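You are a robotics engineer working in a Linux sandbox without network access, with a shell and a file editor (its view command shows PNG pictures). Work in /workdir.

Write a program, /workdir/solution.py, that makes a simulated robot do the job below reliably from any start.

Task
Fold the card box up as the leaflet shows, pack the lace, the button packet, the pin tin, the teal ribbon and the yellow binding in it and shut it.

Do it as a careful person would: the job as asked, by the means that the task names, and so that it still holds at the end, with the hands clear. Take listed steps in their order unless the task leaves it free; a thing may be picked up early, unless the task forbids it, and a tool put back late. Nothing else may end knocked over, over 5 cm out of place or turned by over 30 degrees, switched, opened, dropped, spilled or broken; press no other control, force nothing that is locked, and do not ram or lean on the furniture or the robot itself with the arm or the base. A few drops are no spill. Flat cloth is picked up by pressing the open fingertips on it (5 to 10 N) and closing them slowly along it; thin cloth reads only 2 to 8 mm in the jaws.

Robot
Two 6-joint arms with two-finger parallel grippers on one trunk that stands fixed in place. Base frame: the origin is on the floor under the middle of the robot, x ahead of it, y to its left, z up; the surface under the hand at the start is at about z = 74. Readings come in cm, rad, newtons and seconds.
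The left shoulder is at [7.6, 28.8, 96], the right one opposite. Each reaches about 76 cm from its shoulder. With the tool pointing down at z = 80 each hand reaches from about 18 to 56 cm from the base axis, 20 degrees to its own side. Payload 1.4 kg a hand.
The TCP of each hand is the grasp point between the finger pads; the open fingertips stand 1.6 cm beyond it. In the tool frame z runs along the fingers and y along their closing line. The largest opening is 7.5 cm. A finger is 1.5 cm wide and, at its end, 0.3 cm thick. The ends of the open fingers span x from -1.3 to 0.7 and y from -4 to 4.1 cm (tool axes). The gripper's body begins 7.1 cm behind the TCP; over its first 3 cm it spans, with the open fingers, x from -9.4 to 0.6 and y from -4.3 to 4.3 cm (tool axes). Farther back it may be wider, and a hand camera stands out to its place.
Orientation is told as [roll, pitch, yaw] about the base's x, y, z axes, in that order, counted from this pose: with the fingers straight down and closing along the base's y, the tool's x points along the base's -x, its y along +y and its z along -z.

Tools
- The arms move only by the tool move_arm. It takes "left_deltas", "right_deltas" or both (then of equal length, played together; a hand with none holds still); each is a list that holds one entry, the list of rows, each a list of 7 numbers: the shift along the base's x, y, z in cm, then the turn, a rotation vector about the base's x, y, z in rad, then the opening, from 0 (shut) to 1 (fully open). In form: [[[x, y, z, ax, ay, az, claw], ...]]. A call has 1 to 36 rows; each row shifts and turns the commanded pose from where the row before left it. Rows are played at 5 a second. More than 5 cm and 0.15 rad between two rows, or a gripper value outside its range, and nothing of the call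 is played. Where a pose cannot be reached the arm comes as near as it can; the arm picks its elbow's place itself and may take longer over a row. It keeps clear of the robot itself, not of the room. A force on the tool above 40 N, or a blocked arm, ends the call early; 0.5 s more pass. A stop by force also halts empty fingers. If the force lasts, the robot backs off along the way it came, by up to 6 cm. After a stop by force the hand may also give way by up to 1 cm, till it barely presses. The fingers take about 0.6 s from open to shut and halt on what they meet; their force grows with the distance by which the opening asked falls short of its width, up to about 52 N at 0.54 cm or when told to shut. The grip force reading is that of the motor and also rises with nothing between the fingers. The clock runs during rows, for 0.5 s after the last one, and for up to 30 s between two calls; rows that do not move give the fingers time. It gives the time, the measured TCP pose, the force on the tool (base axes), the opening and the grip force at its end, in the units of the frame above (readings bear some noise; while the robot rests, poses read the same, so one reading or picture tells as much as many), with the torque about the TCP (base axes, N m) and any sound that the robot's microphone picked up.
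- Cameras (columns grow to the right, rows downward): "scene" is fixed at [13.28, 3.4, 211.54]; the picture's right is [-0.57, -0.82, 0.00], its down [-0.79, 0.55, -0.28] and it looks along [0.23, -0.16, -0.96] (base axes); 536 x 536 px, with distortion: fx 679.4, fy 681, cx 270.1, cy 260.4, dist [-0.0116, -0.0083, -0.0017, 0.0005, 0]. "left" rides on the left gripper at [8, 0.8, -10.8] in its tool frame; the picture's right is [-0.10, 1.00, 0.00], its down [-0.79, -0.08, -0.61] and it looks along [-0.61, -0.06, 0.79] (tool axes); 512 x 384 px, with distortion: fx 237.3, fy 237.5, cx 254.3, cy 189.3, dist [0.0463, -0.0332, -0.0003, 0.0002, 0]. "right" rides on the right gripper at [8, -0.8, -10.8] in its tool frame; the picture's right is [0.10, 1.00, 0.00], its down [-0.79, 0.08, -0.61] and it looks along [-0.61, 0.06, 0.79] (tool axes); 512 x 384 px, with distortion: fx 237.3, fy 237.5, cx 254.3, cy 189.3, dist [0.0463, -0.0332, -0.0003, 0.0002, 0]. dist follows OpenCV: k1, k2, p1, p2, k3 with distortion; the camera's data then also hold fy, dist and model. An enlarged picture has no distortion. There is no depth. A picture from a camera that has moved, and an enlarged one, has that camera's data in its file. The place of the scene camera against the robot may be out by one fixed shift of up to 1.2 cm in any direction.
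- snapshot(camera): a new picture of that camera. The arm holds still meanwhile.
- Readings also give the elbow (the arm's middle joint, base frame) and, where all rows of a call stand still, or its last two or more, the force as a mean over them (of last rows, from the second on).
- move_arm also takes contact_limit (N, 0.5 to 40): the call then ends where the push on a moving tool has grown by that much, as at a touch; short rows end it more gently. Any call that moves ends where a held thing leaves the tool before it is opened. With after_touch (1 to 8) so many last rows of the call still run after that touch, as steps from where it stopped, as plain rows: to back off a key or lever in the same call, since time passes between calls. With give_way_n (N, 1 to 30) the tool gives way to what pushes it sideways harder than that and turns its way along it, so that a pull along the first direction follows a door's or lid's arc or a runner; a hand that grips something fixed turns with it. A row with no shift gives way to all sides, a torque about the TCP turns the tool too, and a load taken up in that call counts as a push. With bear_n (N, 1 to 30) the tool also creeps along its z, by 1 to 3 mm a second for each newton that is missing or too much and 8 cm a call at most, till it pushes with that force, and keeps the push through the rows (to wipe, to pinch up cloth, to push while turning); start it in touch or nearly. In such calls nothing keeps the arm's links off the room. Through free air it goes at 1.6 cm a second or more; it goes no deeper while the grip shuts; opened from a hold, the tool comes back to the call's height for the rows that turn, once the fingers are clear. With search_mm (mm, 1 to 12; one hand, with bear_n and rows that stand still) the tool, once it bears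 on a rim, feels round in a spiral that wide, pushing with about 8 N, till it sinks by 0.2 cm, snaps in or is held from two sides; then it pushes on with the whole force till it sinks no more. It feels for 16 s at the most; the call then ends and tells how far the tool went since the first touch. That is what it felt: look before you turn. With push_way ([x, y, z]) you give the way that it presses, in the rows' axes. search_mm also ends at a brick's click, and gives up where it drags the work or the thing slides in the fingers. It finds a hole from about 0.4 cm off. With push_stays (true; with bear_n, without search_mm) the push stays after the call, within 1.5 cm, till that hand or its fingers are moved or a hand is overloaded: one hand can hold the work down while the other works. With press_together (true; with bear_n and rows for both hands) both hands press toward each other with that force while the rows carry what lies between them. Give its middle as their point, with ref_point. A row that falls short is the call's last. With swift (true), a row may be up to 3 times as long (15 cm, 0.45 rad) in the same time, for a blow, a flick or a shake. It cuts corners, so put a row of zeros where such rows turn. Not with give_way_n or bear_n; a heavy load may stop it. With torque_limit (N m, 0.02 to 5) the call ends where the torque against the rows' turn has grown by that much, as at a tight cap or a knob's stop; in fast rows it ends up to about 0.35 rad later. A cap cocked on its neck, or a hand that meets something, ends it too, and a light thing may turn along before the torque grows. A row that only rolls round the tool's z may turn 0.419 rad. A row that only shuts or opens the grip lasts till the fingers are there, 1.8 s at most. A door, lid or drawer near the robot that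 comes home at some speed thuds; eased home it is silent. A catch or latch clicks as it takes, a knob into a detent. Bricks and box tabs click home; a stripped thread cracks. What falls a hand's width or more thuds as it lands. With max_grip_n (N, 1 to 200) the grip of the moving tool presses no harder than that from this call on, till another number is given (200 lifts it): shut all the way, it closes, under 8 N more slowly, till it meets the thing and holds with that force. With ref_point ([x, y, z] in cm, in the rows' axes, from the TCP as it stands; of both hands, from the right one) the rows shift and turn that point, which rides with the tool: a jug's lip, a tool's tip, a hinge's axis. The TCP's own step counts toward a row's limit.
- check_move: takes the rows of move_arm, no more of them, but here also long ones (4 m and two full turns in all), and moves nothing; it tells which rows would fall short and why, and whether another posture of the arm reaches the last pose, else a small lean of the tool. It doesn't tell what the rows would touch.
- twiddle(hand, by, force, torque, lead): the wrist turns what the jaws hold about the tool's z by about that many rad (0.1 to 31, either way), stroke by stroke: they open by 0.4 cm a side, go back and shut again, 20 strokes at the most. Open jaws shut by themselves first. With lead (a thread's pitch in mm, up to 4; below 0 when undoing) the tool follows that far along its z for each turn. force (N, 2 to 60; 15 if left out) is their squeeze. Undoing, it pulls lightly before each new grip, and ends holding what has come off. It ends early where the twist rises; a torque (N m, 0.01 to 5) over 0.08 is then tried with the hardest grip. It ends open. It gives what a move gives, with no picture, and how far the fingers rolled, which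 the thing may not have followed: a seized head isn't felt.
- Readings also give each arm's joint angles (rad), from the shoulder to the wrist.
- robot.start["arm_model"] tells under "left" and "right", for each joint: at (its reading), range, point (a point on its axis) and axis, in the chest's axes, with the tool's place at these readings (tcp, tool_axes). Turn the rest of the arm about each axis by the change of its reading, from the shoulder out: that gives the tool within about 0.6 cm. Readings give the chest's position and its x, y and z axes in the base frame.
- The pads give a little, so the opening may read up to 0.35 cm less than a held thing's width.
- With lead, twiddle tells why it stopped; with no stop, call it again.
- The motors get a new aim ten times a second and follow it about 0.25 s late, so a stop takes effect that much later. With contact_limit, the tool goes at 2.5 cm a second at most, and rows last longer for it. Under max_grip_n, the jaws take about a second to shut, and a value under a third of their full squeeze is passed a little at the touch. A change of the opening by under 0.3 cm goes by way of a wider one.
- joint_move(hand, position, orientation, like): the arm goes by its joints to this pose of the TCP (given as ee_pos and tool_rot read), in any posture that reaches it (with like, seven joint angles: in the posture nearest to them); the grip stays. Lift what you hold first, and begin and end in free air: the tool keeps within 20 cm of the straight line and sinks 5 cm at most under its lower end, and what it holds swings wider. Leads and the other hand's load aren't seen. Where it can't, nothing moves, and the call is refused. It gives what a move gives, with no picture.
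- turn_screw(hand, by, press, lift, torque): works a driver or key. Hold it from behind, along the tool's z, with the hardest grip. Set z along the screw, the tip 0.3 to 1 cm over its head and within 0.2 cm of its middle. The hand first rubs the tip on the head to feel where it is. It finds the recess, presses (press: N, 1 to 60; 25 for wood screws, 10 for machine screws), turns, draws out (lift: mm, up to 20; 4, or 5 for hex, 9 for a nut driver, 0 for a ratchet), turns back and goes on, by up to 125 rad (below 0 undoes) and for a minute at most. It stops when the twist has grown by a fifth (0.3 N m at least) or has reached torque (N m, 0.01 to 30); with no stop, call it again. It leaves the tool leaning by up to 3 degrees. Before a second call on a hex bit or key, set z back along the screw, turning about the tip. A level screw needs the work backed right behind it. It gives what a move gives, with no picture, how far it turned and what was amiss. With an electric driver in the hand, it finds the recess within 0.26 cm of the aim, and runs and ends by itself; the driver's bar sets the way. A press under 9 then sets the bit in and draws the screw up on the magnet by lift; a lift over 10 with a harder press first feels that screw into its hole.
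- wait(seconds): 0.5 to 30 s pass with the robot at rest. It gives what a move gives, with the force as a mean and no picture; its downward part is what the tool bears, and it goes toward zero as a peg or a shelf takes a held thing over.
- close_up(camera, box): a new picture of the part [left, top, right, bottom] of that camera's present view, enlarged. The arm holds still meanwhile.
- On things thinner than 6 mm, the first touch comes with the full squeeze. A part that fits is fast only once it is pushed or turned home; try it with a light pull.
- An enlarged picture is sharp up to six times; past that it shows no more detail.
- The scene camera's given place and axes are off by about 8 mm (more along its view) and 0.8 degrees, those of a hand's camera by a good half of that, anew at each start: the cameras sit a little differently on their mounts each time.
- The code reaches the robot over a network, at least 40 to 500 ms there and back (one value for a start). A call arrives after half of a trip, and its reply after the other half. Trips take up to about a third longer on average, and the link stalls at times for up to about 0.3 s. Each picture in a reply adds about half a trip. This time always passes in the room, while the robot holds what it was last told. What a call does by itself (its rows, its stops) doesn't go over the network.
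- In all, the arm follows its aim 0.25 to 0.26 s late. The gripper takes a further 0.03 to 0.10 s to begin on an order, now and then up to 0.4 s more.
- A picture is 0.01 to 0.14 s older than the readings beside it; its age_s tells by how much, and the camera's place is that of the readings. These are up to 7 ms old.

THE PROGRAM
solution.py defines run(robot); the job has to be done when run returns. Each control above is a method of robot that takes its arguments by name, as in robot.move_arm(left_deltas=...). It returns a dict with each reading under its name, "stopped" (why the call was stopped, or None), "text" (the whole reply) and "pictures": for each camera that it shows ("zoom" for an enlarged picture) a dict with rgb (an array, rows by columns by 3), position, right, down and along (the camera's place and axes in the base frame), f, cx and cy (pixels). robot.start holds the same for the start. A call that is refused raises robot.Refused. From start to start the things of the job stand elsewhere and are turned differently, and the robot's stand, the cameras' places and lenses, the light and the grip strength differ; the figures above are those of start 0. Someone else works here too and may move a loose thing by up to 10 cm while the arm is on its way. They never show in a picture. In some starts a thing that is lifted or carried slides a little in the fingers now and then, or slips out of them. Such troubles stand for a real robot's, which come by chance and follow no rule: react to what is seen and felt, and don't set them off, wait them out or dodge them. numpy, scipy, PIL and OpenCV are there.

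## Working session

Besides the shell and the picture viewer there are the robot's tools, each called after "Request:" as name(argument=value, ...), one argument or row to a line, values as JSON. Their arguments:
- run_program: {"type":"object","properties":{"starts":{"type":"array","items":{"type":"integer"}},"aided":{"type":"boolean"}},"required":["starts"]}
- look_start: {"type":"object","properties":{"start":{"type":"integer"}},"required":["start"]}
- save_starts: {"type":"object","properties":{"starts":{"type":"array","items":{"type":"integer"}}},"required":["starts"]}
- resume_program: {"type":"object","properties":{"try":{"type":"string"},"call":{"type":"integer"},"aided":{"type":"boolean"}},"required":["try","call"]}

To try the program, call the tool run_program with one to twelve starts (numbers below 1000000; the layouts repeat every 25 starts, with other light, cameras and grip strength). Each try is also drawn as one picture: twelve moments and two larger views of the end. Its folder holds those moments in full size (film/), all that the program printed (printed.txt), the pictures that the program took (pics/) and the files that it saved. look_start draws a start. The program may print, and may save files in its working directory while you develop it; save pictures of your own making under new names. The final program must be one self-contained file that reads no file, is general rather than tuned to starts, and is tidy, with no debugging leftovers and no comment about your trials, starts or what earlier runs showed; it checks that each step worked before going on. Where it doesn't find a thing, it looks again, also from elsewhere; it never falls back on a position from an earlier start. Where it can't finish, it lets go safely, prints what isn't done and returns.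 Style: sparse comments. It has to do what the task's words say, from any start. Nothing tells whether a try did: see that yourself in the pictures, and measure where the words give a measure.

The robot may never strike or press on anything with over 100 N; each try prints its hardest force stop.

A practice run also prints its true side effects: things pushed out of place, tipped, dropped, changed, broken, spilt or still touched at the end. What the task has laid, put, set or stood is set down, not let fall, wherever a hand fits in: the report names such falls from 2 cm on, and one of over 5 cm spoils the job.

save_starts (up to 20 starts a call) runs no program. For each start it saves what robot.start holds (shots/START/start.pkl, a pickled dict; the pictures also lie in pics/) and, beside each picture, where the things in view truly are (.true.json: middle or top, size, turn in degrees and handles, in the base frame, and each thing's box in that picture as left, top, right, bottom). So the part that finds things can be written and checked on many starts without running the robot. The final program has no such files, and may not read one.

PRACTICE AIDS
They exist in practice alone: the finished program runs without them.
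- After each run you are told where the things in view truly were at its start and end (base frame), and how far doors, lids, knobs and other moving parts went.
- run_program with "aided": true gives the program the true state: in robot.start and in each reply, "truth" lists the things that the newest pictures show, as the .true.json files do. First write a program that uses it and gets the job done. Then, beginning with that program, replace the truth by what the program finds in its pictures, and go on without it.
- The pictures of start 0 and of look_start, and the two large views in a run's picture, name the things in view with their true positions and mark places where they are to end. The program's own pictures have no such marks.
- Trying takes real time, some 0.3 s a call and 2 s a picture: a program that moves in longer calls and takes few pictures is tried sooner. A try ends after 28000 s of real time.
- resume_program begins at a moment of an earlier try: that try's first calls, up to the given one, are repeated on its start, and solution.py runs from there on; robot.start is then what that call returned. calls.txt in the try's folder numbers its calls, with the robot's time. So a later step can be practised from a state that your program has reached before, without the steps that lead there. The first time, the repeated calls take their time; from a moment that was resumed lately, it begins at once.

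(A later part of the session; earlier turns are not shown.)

```bash
cd /workdir && ls && wc -l src/*.py && cat dev/cfg.py && cat src/a_arm.py src/b_box.py
```

```text
__pycache__
dev
pics
runs
shots
solution.py
src
start0
  360 src/a_arm.py
  105 src/b_box.py
  312 src/c_see.py
  122 src/c_work.py
  418 src/d_fold.py
  149 src/e_lid.py
  172 src/f_pack.py
  118 src/g_job.py
   79 src/z_dev.py
 1835 total
DEV.update(truth=True,tries=2)
import itertools

import cv2
import numpy as np
from scipy.spatial.transform import Rotation

X, Y, Z = np.eye(3)
DOWN = np.diag([-1.0, 1.0, -1.0])
OPEN = 7.5
JOINT_STIFFNESS = np.array([8000.0, 8000, 8000, 1000, 1000, 1000])  # N cm per rad
rad, deg, norm = np.radians, np.degrees, np.linalg.norm


class Trouble(Exception):
    pass


def vec(*a):
    return np.array(a, float)


def unit(v):
    return np.asarray(v, float) / norm(v)


def sin(a):
    return np.sin(rad(a))


def cos(a):
    return np.cos(rad(a))


def wrap(a, period=360):
    return (a + period / 2) % period - period / 2


def rot(v):
    return cv2.Rodrigues(np.asarray(v, float))[0]


def turn(axis, angle):
    return rot(np.asarray(axis, float) * rad(angle))


def rotvec(R):
    return Rotation.from_matrix(R).as_rotvec()


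def heading(a):
    return cos(a) * X + sin(a) * Y


def bearing(v):
    return deg(np.arctan2(v[1], v[0]))


def attitude(camera, toward=0.0, lean=0.0):
    """Fingers down, the camera on the side `camera`, the wrist then leaned over to the side `toward`."""
    return turn(np.cross(Z, heading(toward)), lean) @ turn(Z, camera - 180) @ DOWN


class Pose:
    """TCP place, tool axes and the opening in cm."""

    def __init__(self, p, R, w=0.0):
        self.p, self.R, self.w = np.asarray(p, float), R, w

    @classmethod
    def placing(cls, point, at, R, w=0.0):
        return cls(at - R @ point, R, w)

    def at(self, point):
        return self.p + np.asarray(point, float) @ self.R.T

    def shifted(self, d):
        return Pose(self.p + d, self.R, self.w)

    def opened(self, w):
        return Pose(self.p, self.R, w)

    def toward(self, other, t):
        return Pose(self.p + t * (other.p - self.p), rot(t * rotvec(other.R @ self.R.T)) @ self.R,
                    self.w + t * (other.w - self.w))


def finger_points(w, depths=(0.0, 1.5, 3.0)):
    """Corners of both fingers' cross sections at these distances from their ends, in the tool frame."""
    return np.array([(x, s * (w / 2 + y), 1.6 - d) for d in depths for s in (-1, 1)
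                     for x in (0.6, -0.5 - d) for y in (0, 0.3 + 0.34 * d)])


def finger_section(R, height, w=0.0):
    """The fingers' level cross section this high above their ends, as offsets from the TCP."""
    low, high = finger_points(w, [0]) @ R.T, finger_points(w, [1]) @ R.T
    return low + (high - low) * ((1.6 * R[2, 2] + height - low[:, 2]) / (high - low)[:, 2])[:, None]


def hand_bulk(pose):
    """Spheres round the hand: centres and radii."""
    y = pose.w / 2
    half = [(0, y, 0.5, 1), (-1.6, y, -3.1, 1.2), (-3.9, y, -3.7, 1), (-5, 2.4, -10.1, 1.7), (-8.3, 2.4, -7.3, 1.7), (-1.1, 2.6, -7.9, 1.7)]
    balls = np.array(half + [(x, -y, z, r) for x, y, z, r in half] +
                     [(-4.6, 0, -8, 3), (-8, 0, -10.2, 1.6), (-4.8, 0, -15, 2.7), (0.4, 0, -11.6, 1.6), (4, 0, -12, 1), (8.1, 0, -11.9, 1.8)])
    return pose.at(balls[:, :3]), balls[:, 3]


class Arm:
    def __init__(self, name, start):
        self.name, self.sign = name, 1.0 if name == 'right' else -1.0
        model, chest = start['arm_model'][name], np.array(start['chest position'])
        self.live = [0, 1, 3, 4, 5, 6]
        self.home, self.limits = np.array(model['at'])[self.live], np.array(model['range'])[self.live]
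        self.points = np.array(model['point'])[self.live] + chest
        self.axes = np.array([unit(model['axis'][i]) for i in self.live])
        self.tcp = np.array(model['tcp']) + chest
        self.tool = Rotation.from_matrix(np.array(model['tool_axes']).T).as_matrix()
        tcp, _, pts, _ = self.forward(np.zeros(6))
        self.foot = vec(*pts[0, :2], pts[1, 2])
        self.offset, self.upper = pts[1, 0] - pts[0, 0], pts[2, 2] - pts[1, 2]
        fore = pts[3] - pts[2]
        self.fore, self.crank = norm(fore[::2]), np.arctan2(-fore[0], fore[2])
        self.wrist = pts[4, 2] - pts[3, 2]
        self.hand = vec(tcp[0] - pts[5, 0], 0, abs(tcp[1] - pts[0, 1]))
        self.error = np.zeros(6)  # true joint angles less their readings
        self.holding = False
        self.read(start)
        self.sent = self.reading

    def read(self, reply):
        R = Rotation.from_euler('xyz', reply[self.name + '_tool_rot']).as_matrix() @ DOWN
        self.reading = Pose(reply[self.name + '_ee_pos'], R, reply[self.name + '_gripper_width'])
        self.q = self.inverse(self.reading)[0]
        self.width = self.reading.w

    def forward(self, q):
        R, t, pts, axes = np.eye(3), np.zeros(3), [], []
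        for p, a, d in zip(self.points, self.axes, q - self.home):
            pts.append(R @ p + t)
            axes.append(R @ a)
            S = rot(a * d)
            t, R = t + R @ (p - S @ p), R @ S
        return R @ self.tcp + t, R @ self.tool, np.array(pts), np.array(axes)

    def inverse(self, pose):
        """Joint angles for a pose, and how far (about cm) it is from the arm's limits."""
        z = pose.R[:, 2]
        w = pose.p - pose.R @ self.hand - self.foot
        azimuth = np.arctan2(w[1], w[0])
        out = vec(np.cos(azimuth), np.sin(azimuth), 0)
        pitch = np.arctan2(z @ out, z[2]) % (2 * np.pi)
        r, up = w @ out - self.offset - self.wrist * np.sin(pitch), w[2] - self.wrist * np.cos(pitch)
        d, a, b = np.hypot(r, up), self.upper, self.fore
        bend = np.arccos(np.clip((d * d - a * a - b * b) / (2 * a * b), -1, 1))
        q2, q3 = np.arctan2(r, up) - np.arctan2(b * np.sin(bend), a + b * np.cos(bend)), bend + self.crank
        x0 = np.cos(pitch) * out - np.sin(pitch) * Z
        swing = np.arccos(np.clip(self.sign * (z[1] * out[0] - z[0] * out[1]), -1, 1))
        roll = self.sign * np.arctan2(-x0 @ pose.R[:, 1], x0 @ pose.R[:, 0])
        q = vec(self.sign * azimuth, q2, q3, pitch - q2 - q3, swing, roll)
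        return q, min(a + b - d, 20 * np.minimum(q - self.limits[:, 0], self.limits[:, 1] - q).min())

    def slack(self, pose):
        """How far (about cm) the pose is from the arm's limits and from the robot's body."""
        centres, radii = hand_bulk(pose)
        plate = norm(np.maximum(0, centres[:, ::2] - (15, 85)), axis=1)
        shoulder = np.hypot(norm(centres[:, :2] - self.foot[:2], axis=1) - 7.5, np.maximum(0, centres[:, 2] - 103))
        return min(self.inverse(pose)[1], 1 + (np.minimum(plate, shoulder) - radii).min())

    def posed(self, q, w):
        return Pose(*self.forward(q)[:2], w)

    @property
    def pose(self):
        return self.posed(self.q + self.error, self.width)

    def give(self, pose, force, point):
        """How far the soft joints yield while this point of the tool exerts the force."""
        _, _, pts, axes = self.forward(self.inverse(pose)[0])
        return np.cross(axes, pose.at(point) - pts) @ force / JOINT_STIFFNESS

    def lag(self):
        return self.inverse(self.sent)[0] - self.q

    def felt(self, point):
        """The force that this point of the tool exerts, judged by the joints' lag."""
        p, R, pts, axes = self.forward(self.q)
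        root = np.sqrt(JOINT_STIFFNESS)
        return np.linalg.lstsq(np.cross(axes, p + R @ point - pts) / root[:, None], self.lag() * root, rcond=None)[0]

    def order(self, pose, give=0.0):
        """The command that brings the hand to the pose; one too far ahead would count as a blocked arm."""
        q = self.inverse(pose)[0] - self.error
        if np.any(give):
            here, ahead = self.posed(q, 0), self.posed(q + give, 0)
            q = q + give / max(1, np.abs(give).max() / 0.3, norm(ahead.p - here.p) / 10.3,
                               norm(rotvec(ahead.R @ here.R.T)) / 0.37)
        return self.posed(q, pose.w)

    def step_to(self, order):
        row = [*(order.p - self.sent.p), *rotvec(order.R @ self.sent.R.T), np.clip(order.w / OPEN, 0, 1)]
        self.sent = order
        return [float(a) for a in row]

    def pushing(self, pose, point, force):
        """The order that makes this point of the tool exert the force at the pose."""
        return self.order(pose, self.give(pose, force, point))

    def bulk(self, pose):
        """Spheres round the hand, wrist and forearm."""
        _, _, pts, axes = self.forward(self.inverse(pose)[0])
        centres, radii = hand_bulk(pose)
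        out = axes[4] * np.sign(axes[4] @ (pts[4] - pts[3]))
        wrist = [pts[4] + 2.8 * out, pts[4], 0.7 * (pts[4] - 4 * out) + 0.3 * pts[3]]
        return np.vstack([centres, wrist, np.linspace(pts[3], pts[2], 5)]), np.r_[radii, 3.6, 2.7, 3.7, 5.2, 3.9, 3.5, 4.2, 6]

    def shapes(self, eye):
        """Point sets whose hulls cover the arm in a picture taken from the eye."""
        pose, joints = self.pose, self.forward(self.q)[2]
        centres, radii = self.bulk(pose)
        ball = np.array([unit(p) for p in itertools.product((-1, 0, 1), repeat=3) if any(p)])
        fingers = pose.at(np.vstack([finger_points(pose.w + 0.2, (-0.2, 3, 6.8)), finger_points(pose.w - 0.3, (0, 8.7))]))
        shapes = [fingers[side * (fingers - pose.p) @ pose.R[:, 1] > -0.2] for side in (-1, 1)]
        shapes.append(pose.at(list(itertools.product((-9.6, 0.8), (-4.6, 4.6), (-6.9, -12)))))
        if norm(eye - centres[17]) > 5:
            links = ((centres[17], 2, centres[15], 2), (pose.at((-4.6, 0, -10)), 5, joints[4], 6), (joints[4], 6, joints[3], 6),
                     (joints[3], 5.5, joints[2], 6.5), (joints[2], 6.5, joints[1], 6.5), (joints[1], 7.5, self.foot - 10 * Z, 7.5))
            shapes += [np.vstack([a + r * ball, b + s * ball]) for a, r, b, s in links]
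        return shapes

    def sweep(self, steps):
        """The bulk at each step (pose, point, force), both where the hand is and where it is told to be."""
        bulks = [self.bulk(p) for pose, point, force in steps for p in (pose, self.pushing(pose, point, force))]
        return np.vstack([b[0] for b in bulks]), np.concatenate([b[1] for b in bulks])


def gap(a, b):
    return (norm(a[0][:, None] - b[0], axis=2) - a[1][:, None] - b[1]).min()


class Rig:
    def __init__(self, robot):
        self.robot, self.reply, self.safe, self.clicks = robot, robot.start, 83.0, 0
        self.left, self.right = self.arms = Arm('left', robot.start), Arm('right', robot.start)

    def other(self, arm):
        return self.left if arm is self.right else self.right

    def note(self, reply):
        self.clicks += sum(line.count('click') for line in reply['text'].splitlines() if line.startswith('heard'))
        if 'left_ee_pos' in reply:
            self.reply = reply
            for arm in self.arms:
                arm.read(reply)
        return reply

    def play(self, paths, step=2.0, swing=0.12, hold=0, snap=False, **options):
        """Plays straight lines through each arm's orders; False if the robot stopped or fell short."""
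        rows, last = [], [arm.sent for arm in paths]
        for goals in zip(*paths.values()):
            n = max(1, *(int(np.ceil(max(norm(b.p - a.p) / step, norm(rotvec(b.R @ a.R.T)) / swing))) for a, b in zip(last, goals)))
            rows += [[a.toward(b, (k + 1) / n) for a, b in zip(last, goals)] for k in range(n)]
            last = goals
        if snap:
            rows = [[pose.opened(end.w) for pose, end in zip(row, last)] for row in rows]
        rows += [last] * hold
        for i in range(0, len(rows), 36):
            deltas = {arm.name + '_deltas': [[arm.step_to(row[k]) for row in rows[i:i + 36]]] for k, arm in enumerate(paths)}
            reply = self.note(self.robot.move_arm(**deltas, **options))
            if reply['stopped'] or 'as far as' in reply['text']:
                for arm in self.arms if reply['stopped'] else paths:
                    arm.sent = arm.reading.opened(arm.sent.w)
                return False
        return True

    def send(self, arm, orders, **options):
        return self.play({arm: orders}, **options)

    def go(self, arm, *poses, **options):
        return self.send(arm, [arm.order(p) for p in poses], **options)

    def route(self, arm, goal, height, margin=1.5):
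        """Poses that lead to the goal at the height or above and round the other arm, or None."""
        def above(pose):
            return pose.shifted(Z * max(0, height - pose.at(finger_points(pose.w))[:, 2].min()))

        def leg(a, b):
            return [above(arm.posed(q, goal.w)) for q in np.linspace(a, b, int(np.abs(b - a).max() / 0.15) + 2)[1:]]
        other = self.other(arm)
        taken = other.bulk(other.pose), other.bulk(other.sent)
        here = arm.pose.opened(arm.sent.w)

        def room(pose):
            bulk = arm.bulk(pose)
            return min(gap(bulk, taken[0]), gap(bulk, taken[1]), arm.slack(pose) + 1)
        need = min(margin, room(here) - 0.2, room(goal) - 0.2)
        qa, qb = arm.inverse(above(here))[0], arm.inverse(above(goal))[0]
        random = np.random.default_rng(0)
        for spread in np.linspace(0, 1, 120):
            via = qa + (qb - qa) * (0.5 + random.choice((-0.5, 0.5), 6) * (spread > 0) * random.random(6) ** 0.5)
            via += spread * random.normal((-0.2, 0, 0, 0, 0, 0), (0.3, 0.3, 0.3, 0.3, 0.2, 0.5))
            way = leg(qa, via) + leg(via, qb)
            if all(room(pose) > need for pose in way[:-1]):
                return [above(here), *way, goal]

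    def travel(self, arm, goal, height, room=5.0):
        """Brings the hand to the goal; the other arm makes way unless it holds something."""
        other = self.other(arm)
        if not other.holding and gap(arm.bulk(goal), other.bulk(other.pose)) < room:
            self.park(other)
        for attempt in range(3):
            way = self.route(arm, goal, height, 2.5 + attempt) or self.route(arm, goal, height, 1.2)
            if (way is None or attempt) and not other.holding:
                self.park(other)
                way = self.route(arm, goal, height, 2.5)
            if way and self.go(arm, *way, step=4.5, swing=0.14, snap=True):
                return
        raise Trouble('the %s hand cannot get where it is needed' % arm.name)

    def park(self, arm):
        goal = Pose(vec(27, -34 * arm.sign, max(94, self.safe + 2)), attitude(180 + 10 * arm.sign), arm.sent.w)
        if way := self.route(arm, goal, self.safe, 2.5) or self.route(arm, goal, self.safe, 1.0):
            self.go(arm, *way, step=4.5, swing=0.14)

    def settle(self, arm, pose, rounds=2):
        """Takes up the joints' friction, so that the hand truly stands at the pose."""
        for _ in range(rounds):
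            if norm(arm.pose.p - pose.p) < 0.15:
                break
            self.send(arm, [arm.order(pose, 0.8 * arm.lag())])

    def touch(self, arm, pose, point, depth=1.8):
        """Lowers the hand until it bears lightly on what lies under the point; gives the pose there."""
        self.go(arm, pose.shifted(0.5 * Z), step=1.0)
        for down in np.arange(0.3, depth, 0.45):
            before = arm.pose.at(point)[2]
            self.go(arm, pose.shifted(-down * Z), step=0.4)
            if before - arm.pose.at(point)[2] < 0.15:
                break
        return arm.pose.opened(pose.w)

    def bear(self, arm, pose, point, force, **options):
        return self.send(arm, [arm.pushing(pose, point, force)], step=0.8, swing=0.05, **options)

    def let_up(self, arm, by=3.0):
        here, arm.holding = arm.pose.opened(arm.sent.w), False
        self.go(arm, here.shifted(0.5 * Z), here.shifted(by * Z), step=2.0, swing=0.08)

    def follow(self, arm, steps, gain=0.5):
        """Leads the hand through (pose, point, expected force), making up for what it falls behind.
        False if it is stopped, or overshoots because nothing resists."""
        extra = np.zeros(6)
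        for pose, point, force in steps:
            give = arm.give(pose, force, point)
            if not self.send(arm, [arm.order(pose, give + extra)], step=1.0, swing=0.06):
                return False
            trace(arm, point)
            if (arm.pose.at(point) - pose.at(point)) @ force > 2.0 * norm(force):
                return False
            extra += gain * (arm.lag() - give - extra)
        return True


TABLE, THICK = 74.0, 0.3


def mirrored(half):
    return half + [(-u, v) for u, v in half[::-1]]


def blank():
    """name: parent, a point on the crease, the way out from it, outline; (u, v) in cm from the base's middle."""
    panels = {
        'base': (None, (0, 0), (1, 0), mirrored([(9.15, -8.15), (9.15, 8.15)])),
        'front': ('base', (0, -8.15), (0, -1), mirrored([(9.2, -12.96), (9.2, -8.15)])),
        'top': ('front', (0, -12.96), (0, -1), mirrored([(8.8, -13.63), (8.8, -12.96)])),
        'inner': ('top', (0, -13.63), (0, -1), mirrored([(3.3, -18.15), (3.55, -18.45), (6.55, -18.45),
                                                         (6.8, -18.15), (8.6, -18.15), (8.8, -13.63)])),
        'back': ('base', (0, 8.15), (0, 1), mirrored([(9.15, 8.15), (9.15, 12.96)])),
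        'lid': ('back', (0, 12.96), (0, 1), mirrored([(8.7, 12.96), (8.7, 28.25)])),
        'flap': ('lid', (0, 28.25), (0, 1), mirrored([(8.1, 28.25), (7.05, 32.2)])),
    }
    for name, s in (('near', -1), ('far', 1)):
        def side(points):
            return [(s * u, v) for u, v in points[::s]]
        wall = name + ' wall'
        panels[wall] = ('base', (9.15 * s, 0), (s, 0), side([(9.15, -7.85), (13.95, -7.85), (13.95, 7.85), (9.15, 7.85)]))
        panels[name + ' front ear'] = (wall, (9.35 * s, -7.83), (0, -1), side(
            [(9.35, -13.75), (12.75, -13.75), (13.75, -11.75), (13.75, -7.83), (9.35, -7.83)]))
        panels[name + ' back ear'] = (wall, (9.35 * s, 7.83), (0, 1), side(
            [(9.35, 7.83), (13.75, 7.83), (13.75, 11.3), (12.75, 13.3), (9.35, 13.3)]))
        panels[name + ' wing'] = ('lid', (8.7 * s, 20.6), (s, 0), side(
            [(8.7, 13.6), (9.4, 13.7), (10.2, 14.2), (11.2, 15.3), (12.0, 16.6), (12.65, 18.0), (12.65, 26.0), (8.7, 27.5)]))
    return panels


PANELS = blank()
OUTLINES = [np.c_[panel[3], np.zeros(len(panel[3]))] for panel in PANELS.values()]
SLABS = [np.vstack([outline - Z * THICK / 2, outline + Z * THICK / 2]) for outline in OUTLINES]
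BOUNDS = np.array([(outline.min(0), outline.max(0)) for outline in OUTLINES])


def cut_edges(step=0.5):
    """Points along the blank's cut edges: panel number, place, outward normal, and whether open table lies beside it."""
    found, polygons = [], [outline[:, :2].astype('f4') for outline in OUTLINES]
    for k, outline in enumerate(OUTLINES):
        for a, b in zip(outline, np.roll(outline, -1, 0)):
            normal = np.sign(cv2.contourArea(polygons[k], True)) * unit(np.cross(b - a, Z))
            n = int(norm(b - a) / step) + 1
            for p in a + (np.arange(n)[:, None] + 0.5) / n * (b - a):
                clear = [all(cv2.pointPolygonTest(other, tuple(p[:2] + d * normal[:2]), False) < 0 for other in polygons) for d in (0.1, 0.3, 0.6, 1)]
                if clear[0]:
                    found.append((k, p, normal, all(clear)))
    return map(np.array, zip(*found))


EDGE_PANEL, EDGE_POINT, EDGE_NORMAL, EDGE_OPEN = cut_edges()


class Box:
    def __init__(self, origin, yaw, angle=None):
        self.origin, self.yaw = vec(*origin[:2], TABLE), yaw
        self.angle = dict(angle or dict.fromkeys(PANELS, 0.0))

    def changed(self, steps):
        """A copy with these amounts added to x, y, yaw or the panels' angles."""
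        return Box(self.origin + (steps.get('x', 0), steps.get('y', 0), 0), self.yaw + steps.get('yaw', 0),
                   {name: a + steps.get(name, 0) for name, a in self.angle.items()})

    @property
    def R(self):
        return turn(Z, self.yaw)

    def at(self, u, v, z=0.0):
        return self.origin + self.R @ (u, v, z)

    def local(self, p):
        return (p - self.origin) @ self.R

    def frames(self):
        """For each panel, R and t that take the flat blank's (u, v, height over the card's middle) to where it is."""
        frames = {'base': (self.R, self.origin + Z * THICK / 2)}
        for name, (parent, hinge, out, _) in PANELS.items():
            if parent:
                (R, t), hinge = frames[parent], vec(*hinge, 0)
                S = R @ turn((out[1], -out[0], 0), self.angle[name])
                frames[name] = S, t + (R - S) @ hinge
        return frames

    def corners(self):
        return np.vstack([outline @ R.T + t for outline, (R, t) in zip(OUTLINES, self.frames().values())])

    def crease(self, name):
        """A point on the panel's crease, the way the unfolded panel points, and the way it first moves."""
        parent, hinge, out, _ = PANELS[name]
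        R, t = self.frames()[parent]
        return R @ (*hinge, 0) + t, R @ (*out, 0), R @ Z

    def clearance(self, points, skip=(), above=1.0):
        """How far these points stay from the panels that reach up this high."""
        least = 99.0
        for (name, (R, t)), outline, bounds in zip(self.frames().items(), OUTLINES, BOUNDS):
            if name not in skip and (outline @ R[2] + t[2]).max() > TABLE + above:
                p = (points - t) @ R
                least = min(least, norm(p - np.clip(p, *bounds), axis=-1).min())
        return least
```

```bash
cd /workdir && cat src/c_see.py
```

```text
CARD_TINT = vec(0.18, 0.365)  # log(R/G), log(G/B), against the table's
PLAN = np.dstack([*np.meshgrid(np.arange(8, 92, 0.5), np.arange(-72, 72, 0.5), indexing='ij'), np.full((168, 288), TABLE)])


def within(low, high):
    return ((PLAN[..., :2] > low) & (PLAN[..., :2] < high)).all(2)


def sample(image, pixels):
    pixels = pixels.astype('f4')
    return cv2.remap(image, pixels[..., 0], pixels[..., 1], cv2.INTER_LINEAR, borderValue=0)


def fill(image, pixels, value=1):
    hull = cv2.convexHull(np.round(np.clip(pixels, -2e4, 2e4) * 16).astype('i4'))
    cv2.fillConvexPoly(image, hull, value, shift=4)
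    return image


def solve(residuals, x, rounds):
    """Robust Gauss-Newton steps; gives the solution and its information matrix."""
    for _ in range(rounds):
        r = residuals(x)
        J = np.array([(residuals(x + 1e-4 * e) - r) / 1e-4 for e in np.eye(len(x))])
        weighted = J / (1 + r * r / 4)
        x = x - np.linalg.solve(weighted @ J.T, weighted @ r)
    return x, weighted @ J.T


def climb(score, state, moves, sizes):
    """Pattern search: `state.changed(move times size)` is kept wherever it scores better."""
    best = score(state)
    for size in sizes:
        for move in moves:
            for sign in (size, -size):
                before = best
                while (value := score(tried := state.changed({k: sign * v for k, v in move.items()}))) > best:
                    best, state = value, tried
                if best > before:
                    break
    return state


class View:
    """An undistorted picture, its camera's pose, and maps of what its pixels show."""

    def __init__(self, picture, pose, rig):
        self.pose, self.f, self.c = pose, vec(picture['f'], picture.get('fy', picture['f'])), vec(picture['cx'], picture['cy'])
        K, dist = np.array([[self.f[0], 0, self.c[0]], [0, self.f[1], self.c[1]], [0, 0, 1]]), vec(*picture.get('dist', np.zeros(5)))
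        self.rgb = cv2.GaussianBlur(cv2.undistort(picture['rgb'].astype('f4'), K, dist), (0, 0), 0.6) + 6
        self.free = (cv2.undistort(np.ones(self.rgb.shape[:2], 'f4'), K, dist) > 0.99).astype('u1')
        for arm in rig.arms:
            for shape in arm.shapes(pose.p):
                if ((shape - pose.p) @ pose.R[:, 2]).min() > 1:
                    fill(self.free, self.project(shape), 0)
        self.free = cv2.erode(self.free, np.ones((7, 7)), borderValue=0).astype('f4')
        self.tint = -np.diff(np.log(self.rgb), axis=2)

    def table_colour(self):
        top = self.plan(np.dstack([self.tint, self.rgb[..., 1], self.free]))[within((33, -55), (59, 55))]
        return np.median(top[(top[:, 3] > 0.99) & (top[:, :2].sum(1) < 0.27) & (np.abs(top[:, 2] - 130) < 60), :3], 0)

    def balance(self, table):
        self.tint -= table[:2].astype('f4')
        self.light = self.rgb[..., 1] / table[2]
        warmth = self.tint @ (CARD_TINT / (CARD_TINT @ CARD_TINT))
        other = (norm(self.tint - warmth[..., None] * CARD_TINT, axis=2) > 0.25) | (warmth > 2.4)
        self.card = (np.clip((warmth - 0.62) / 0.25, -1, 1) * ~other * self.free).astype('f4')
        self.white = self.free * (self.light > 1.3) * (norm(self.tint, axis=2) < 0.27)
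        self.table = ((norm(self.tint, axis=2) < 0.07) & (np.abs(self.light - 1) < 0.42)).astype('f4')

    def colour(self, name):
        """Where the pixels have this item's colour."""
        (a, b), light = np.moveaxis(self.tint, 2, 0), self.light
        return self.free * {'lace': (light < 0.66) & (np.hypot(a, b) < 0.25) & (a + b > 0.02), 'button packet': (a < -0.17) & (b < -0.2), 'pin tin': a > 0.65,
                            'teal ribbon': (a < -0.4) & (b > -0.15), 'yellow binding': (b > 0.95) & (a < 0.45)}[name]

    def scale(self, point):
        return self.f[0] / max(5.0, (point - self.pose.p) @ self.pose.R[:, 2])

    def cover(self, image, shapes):
        """The sum of the image over these convex shapes, and their area, in square cm."""
        mask, area = np.zeros(image.shape, 'u1'), self.scale(shapes[0].mean(0)) ** 2
        for shape in shapes:
            fill(mask, self.project(shape))
        count = cv2.countNonZero(mask)
        return cv2.mean(image, mask)[0] * count / area, count / area

    def prepare(self, box):
        """Marks the thin dark lines that the card's cut edges make."""
        scale = self.scale(box.origin)
        dark = cv2.morphologyEx(np.log(self.light), cv2.MORPH_BLACKHAT, cv2.getStructuringElement(cv2.MORPH_ELLIPSE, (int(0.4 * scale) * 2 + 3,) * 2))
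        self.dark = (np.minimum(cv2.GaussianBlur(dark, (0, 0), 0.12 * scale) / 0.35, 1) - 0.45).astype('f4') * self.free

    def match(self, R, t):
        """How well panels that stand so explain the picture: by their outline, and by the cut edges in sight."""
        slabs = [SLABS[k] @ R[k].T + t[k] for k in range(len(R))]
        P, N = (np.einsum('nij,nj->ni', R[EDGE_PANEL], a) for a in (EDGE_POINT, EDGE_NORMAL))
        P += t[EDGE_PANEL]
        eye, ends = (self.pose.p - t)[:, None] @ R, (P - t[:, None]) @ R
        hit = eye + (ends - eye) * (eye[..., 2:] / (eye[..., 2:] - ends[..., 2:]))
        hidden = ((eye[..., 2] * ends[..., 2] < 0) & (np.abs(ends[..., 2]) > 0.1) &
                  (hit[..., :2] > BOUNDS[:, :1, :2]).all(2) & (hit[..., :2] < BOUNDS[:, 1:, :2]).all(2)).any(0)
        facing = np.clip(2 * ((self.pose.p - P) * N).sum(1) / norm(self.pose.p - P, axis=1) - 0.3, 0, 1)
        return self.cover(self.card, slabs)[0] + 0.5 * (facing * ~hidden) @ sample(self.dark, self.project(P)[None])[0]

    def project(self, points, pose=None):
        d = (points - (pose or self.pose).p) @ (pose or self.pose).R
        return d[..., :2] / np.maximum(d[..., 2:], 0.1) * self.f + self.c

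    def plan(self, image, height=0.0):
        return sample(image, self.project(PLAN + height * Z))

    def outline_fit(self, box):
        """The camera's pose that lays the flat blank's outline on the picture's, a pivot, and the pose's covariance about it."""
        N = EDGE_NORMAL[EDGE_OPEN] @ box.R.T
        P = EDGE_POINT[EDGE_OPEN] @ box.R.T + box.origin
        P[:, 2] += np.where(((self.pose.p - P) * N).sum(1) > 0, 0.2, THICK)
        pivot = P[np.argsort(norm(P - self.pose.p, axis=1))[:150]].mean(0)
        warm, x = self.rgb[..., 0] - self.rgb[..., 2], np.zeros(6)

        def camera(x):
            return Pose(pivot + x[:3] + rot(x[3:]) @ (self.pose.p - pivot), rot(x[3:]) @ self.pose.R)
        for reach, noise in ((30, 10), (24, 6), (16, 4), (10, 2.5), (6, 1.5), (4, 1), (4, 0.7)):
            pixels, beside = self.project(P, camera(x)), self.project(P + 0.05 * np.cross(N, Z), camera(x))
            n = (beside - pixels)[:, ::-1] * (-1, 1)
            n *= (np.sign(((self.project(P + 0.05 * N, camera(x)) - pixels) * n).sum(1)) / (norm(n, axis=1) + 1e-9))[:, None]
            s = np.arange(-reach - 3, reach + 3.1, 0.5)
            card, tone = (sample(image, pixels[:, None] + s[:, None] * n[:, None]) for image in (self.card, warm))
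            drop, s = np.maximum(0, tone[:, 4:-8] - tone[:, 8:-4]) / np.maximum(tone[:, :-12], 15), s[6:-6]
            merit = drop * np.maximum(0, card[:, :-12]) * np.maximum(0, -card[:, 12:]) * np.exp(-(s / reach) ** 2 / 2)
            weight = drop ** 2 * (np.abs(s - s[merit.argmax(1), None]) < 1.6) + 1e-9
            seen, ok = sample(self.free, pixels[None])[0] > 0.99, merit.max(1) > 0.12
            target = pixels + (weight @ s / weight.sum(1))[:, None] * n

            def misses(x):
                return ((self.project(P[ok], camera(x)) - target[ok]) * n[ok]).sum(1)
            x, information = solve(lambda x: np.r_[misses(x) / noise, x / np.repeat((1, 0.05), 3)], x, 2)
        if (np.abs(misses(x)) < 1.5).sum() > max(50, 0.6 * seen.sum()):
            return camera(x), pivot, 25 * np.linalg.inv(information) + np.diag(np.repeat((0.1, 0.004), 3) ** 2)


def search(views, box, yaws):
    """The box at the place and turn, anywhere on the table, where its shape covers most card."""
    plans, best = [view.plan(view.card, THICK) for view in views], (-np.inf, box)
    for yaw in yaws:
        turned, total = Box(box.origin, yaw, box.angle), 0
        for view, plan in zip(views, plans):
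            shape = np.zeros((161, 161), 'f4')
            for outline, (R, t) in zip(OUTLINES, turned.frames().values()):
                rays = outline @ R.T + t - view.pose.p
                fill(shape, 80 + 2 * (view.pose.p + rays * (TABLE + THICK - view.pose.p[2]) / rays[:, 2:] - box.origin)[:, 1::-1])
            total = total + cv2.filter2D(plan, -1, shape, borderType=cv2.BORDER_CONSTANT)
        total = np.where(within((22, -38), (66, 30)), total, -np.inf)
        if total.max() > best[0]:
            best = total.max(), Box(PLAN.reshape(-1, 3)[total.argmax()], yaw, box.angle)
    return best[1]


def fit_box(views, guess, loose=()):
    """The box's place and angles that explain the views best; the loose panels may stand at any angle."""
    def score(box):
        R, t = map(np.array, zip(*box.frames().values()))
        doubt = sum(min(4, ((box.angle[name] - a) / (40 if name in loose else 10)) ** 2) for name, a in guess.angle.items())
        sunk = max(0, TABLE - (BOUNDS @ R[:, 2, :, None] + t[:, 2, None, None]).min())
        return sum(view.match(R, t) for view in views) - 0.3 * doubt - 30 * sunk
    for view in views:
        view.prepare(guess)
    placing = [{'x': 0.1}, {'y': 0.1}, {'yaw': 0.3}, {'yaw': 0.3, 'x': 0.05}]
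    bending = [{name: 1.5} for name, a in guess.angle.items() if a > 3 or name in loose]
    bending += [move for move in ({'back': 1.5, 'lid': -1.9}, {'front': 1.5, 'top': -3}) if {next(iter(move)): 1.5} in bending]
    box = guess
    for sizes in ((6, 2), (3, 1, 0.5)):
        for name in loose:
            box = max([box] + [box.changed({name: a - box.angle[name]}) for a in range(-20, 130, 6)], key=score)
        box = climb(score, box, placing + bending, sizes)
    return box


def misfit(views, box):
    """The share of the box's outline, in the worst view, that has no card inside it or has card outside it."""
    worst = 0
    for view in views:
        mask = np.zeros(view.card.shape, 'u1')
        for slab, (R, t) in zip(SLABS, box.frames().values()):
            fill(mask, view.project(slab @ R.T + t))
        depth = (cv2.distanceTransform(mask, cv2.DIST_L2, 3) - cv2.distanceTransform(1 - mask, cv2.DIST_L2, 3)) / view.scale(box.origin)
        band = (np.abs(np.abs(depth) - 1.0) < 0.4) & (view.free > 0)
        worst = max(worst, (np.sign(depth) * view.card < -0.5)[band].sum() / max(band.sum(), 40 * view.scale(box.origin) ** 2))
    return worst


def find_table_edge(views):
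    """The x of the table's near edge."""
    table, known = 0, 1e-3
    for view in views:
        weight = view.plan(view.free * (view.card < 0.5)) * within((0, -48), (99, 48))
        table, known = table + (view.plan(view.table) * weight).sum(1), known + weight.sum(1)
    step = np.convolve(table / known, np.repeat((1, -1), 4), 'same')
    return PLAN[np.argmax(step * (PLAN[:, 0, 0] > 12) * (PLAN[:, 0, 0] < 42)), 0, 0]


class Item:
    SIZES = {'lace': (7.4, 5.0), 'button packet': (5.5, 4.0), 'pin tin': (4.8, 4.8), 'teal ribbon': (5.0, 5.0), 'yellow binding': (5.0, 5.0)}
    HEIGHT = 1.8

    def __init__(self, name, p, yaw=0.0):
        self.name, self.p, self.yaw, self.size = name, vec(*p[:2], TABLE), yaw, self.SIZES[name]
        self.round = self.size[0] == self.size[1]

    def changed(self, steps):
        return Item(self.name, self.p + (steps.get('x', 0), steps.get('y', 0), 0), self.yaw + steps.get('yaw', 0))

    def points(self):
        rim = heading(np.arange(0, 360, 22.5)[:, None]) if self.round else vec((1, 1, 0), (1, -1, 0), (-1, -1, 0), (-1, 1, 0))
        rim = self.p + (rim * (*self.size, 0) / 2) @ turn(Z, self.yaw).T
        return np.vstack([rim, rim + self.HEIGHT * Z])

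    def distance(self, points):
        """How far these points stay from the item."""
        p = np.abs((points - self.p - self.HEIGHT / 2 * Z) @ turn(Z, self.yaw))
        flat = norm(p[:, :2], axis=1) - self.size[0] / 2 if self.round else norm(np.maximum(0, p[:, :2] - vec(*self.size) / 2), axis=1)
        return np.hypot(np.maximum(0, flat), np.maximum(0, p[:, 2] - self.HEIGHT / 2)).min()


def find_item(views, name, where):
    """The item, if the views show it within the part `where` of the plan."""
    def share(images, size):
        return (sum(cv2.blur(view.plan(image, 1.6), (size, size)) for view, image in zip(views, images)) /
                np.maximum(0.9, sum(cv2.blur(view.plan(view.free, 1.6), (size, size)) for view in views)))
    colours = [view.colour(name) for view in views]
    merit = share(colours, 7) - 1.5 * np.maximum(0, share(colours, 29) - 0.2)
    if name == 'lace':
        merit *= share([view.white for view in views], 19) > 0.015
    merit *= where * (share([view.free * np.maximum(view.table, view.card) for view in views], 29) > 0.3)
    if merit.max() < 0.33:
        return None
    item = Item(name, PLAN.reshape(-1, 3)[merit.argmax()])
    maps = [(2 * np.maximum(colour, view.white) - view.free).astype('f4') for view, colour in zip(views, colours)]

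    def score(item):
        return sum(view.cover(image, [item.points()])[0] for view, image in zip(views, maps))
    item = climb(score, item, [{'x': 0.1}, {'y': 0.1}], (5,))
    item = max((item.changed({'yaw': yaw}) for yaw in range(0, 1 if item.round else 180, 12)), key=score)
    return climb(score, item, [{'x': 0.1}, {'y': 0.1}] + [{'yaw': 2}] * (not item.round), (3, 1, 0.5))


class Eyes:
    """Takes pictures, and learns from the flat blank how the cameras sit and what the joints' readings are off by."""

    def __init__(self, rig):
        self.rig, self.colour, self.overview = rig, {}, rig.robot.start['pictures']['scene']
        self.mounts = dict.fromkeys(('scene', 'left', 'right'), np.zeros(6))
        self.sightings, self.touches, self.places = [], [], []

    def camera(self, name, picture, q):
        p, R = vec(*picture['position']), Rotation.from_matrix(np.c_[picture['right'], picture['down'], picture['along']]).as_matrix()
        if name != 'scene':
            arm = getattr(self.rig, name)
            read, true = arm.posed(q, 0), arm.posed(q + arm.error, 0)
            p, R = true.at((p - read.p) @ read.R), true.R @ read.R.T @ R
        return Pose(p + R @ self.mounts[name][:3], R @ rot(self.mounts[name][3:]))

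    def develop(self, name, picture):
        source = name, {k: v for k, v in picture.items() if k != 'rgb'}, None if name == 'scene' else getattr(self.rig, name).q
        view = View(picture, self.camera(*source), self.rig)
        if name not in self.colour:
            self.colour[name] = view.table_colour()
        view.balance(self.colour[name])
        view.source = source
        return view

    def view(self, name):
        return self.develop(name, self.rig.note(self.rig.robot.snapshot(camera=name))['pictures'][name])

    def zoom(self, points):
        """The scene camera's picture of these points, enlarged."""
        whole = self.develop('scene', self.overview)
        pixels, size = whole.project(points), vec(*whole.free.shape[::-1])
        half = np.clip(0.56 * np.ptp(pixels, axis=0).max() + 8, 45, size.min() / 2)
        middle = np.clip((pixels.min(0) + pixels.max(0)) / 2, half, size - half)
        reply = self.rig.robot.close_up(camera='scene', box=[int(a) for a in (*(middle - half), *(middle + half))])
        return self.develop('scene', self.rig.note(reply)['pictures']['zoom'])

    def sight(self, view, box):
        """Notes where the view's camera stands against the blank, which lies about as `box` says."""
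        fit = view.outline_fit(box) or view.outline_fit(box := search([view], box, box.yaw + np.arange(-12, 13, 3)))
        if fit:
            pose, pivot, covariance = fit
            whiten = np.linalg.inv(np.linalg.cholesky(covariance)) @ np.kron(np.eye(2), box.R)
            self.sightings.append((view.source, len(self.places) - 1, box.R.T @ pose.R, box.local(pivot), (pivot - pose.p) @ pose.R, whiten))
            self.adjust()
        return bool(fit)

    def adjust(self):
        def take(x):
            self.rig.left.error, self.rig.right.error, *mounts = x[:30].reshape(5, 6)
            self.mounts, self.places = dict(zip(self.mounts, mounts)), [Box(p[:2], p[2]) for p in x[30:].reshape(-1, 3)]

        def residuals(x):
            take(x)
            out = [x[:30] / spread, [(arm.posed(q + arm.error, 0).at(point)[2] - TABLE - THICK) / 0.1 for arm, q, point in self.touches]]
            for source, place, R, pivot, seen_at, whiten in self.sightings:
                pose, box = self.camera(*source), self.places[place]
                out.append(whiten @ np.r_[box.local(pose.at(seen_at)) - pivot, rotvec(box.R.T @ pose.R @ R.T)])
            return np.concatenate([*out, (x - start)[30:] / 10])
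        spread = np.r_[[0.03, 0.03, 0.03, 0.06, 0.06, 0.06] * 2, np.repeat((2, 0.03, 0.6, 0.012, 0.6, 0.012), 3)]
        start = np.r_[self.rig.left.error, self.rig.right.error, np.ravel([*self.mounts.values()]),
                      np.ravel([(*box.origin[:2], box.yaw) for box in self.places])]
        take(solve(residuals, start, 4)[0])
```

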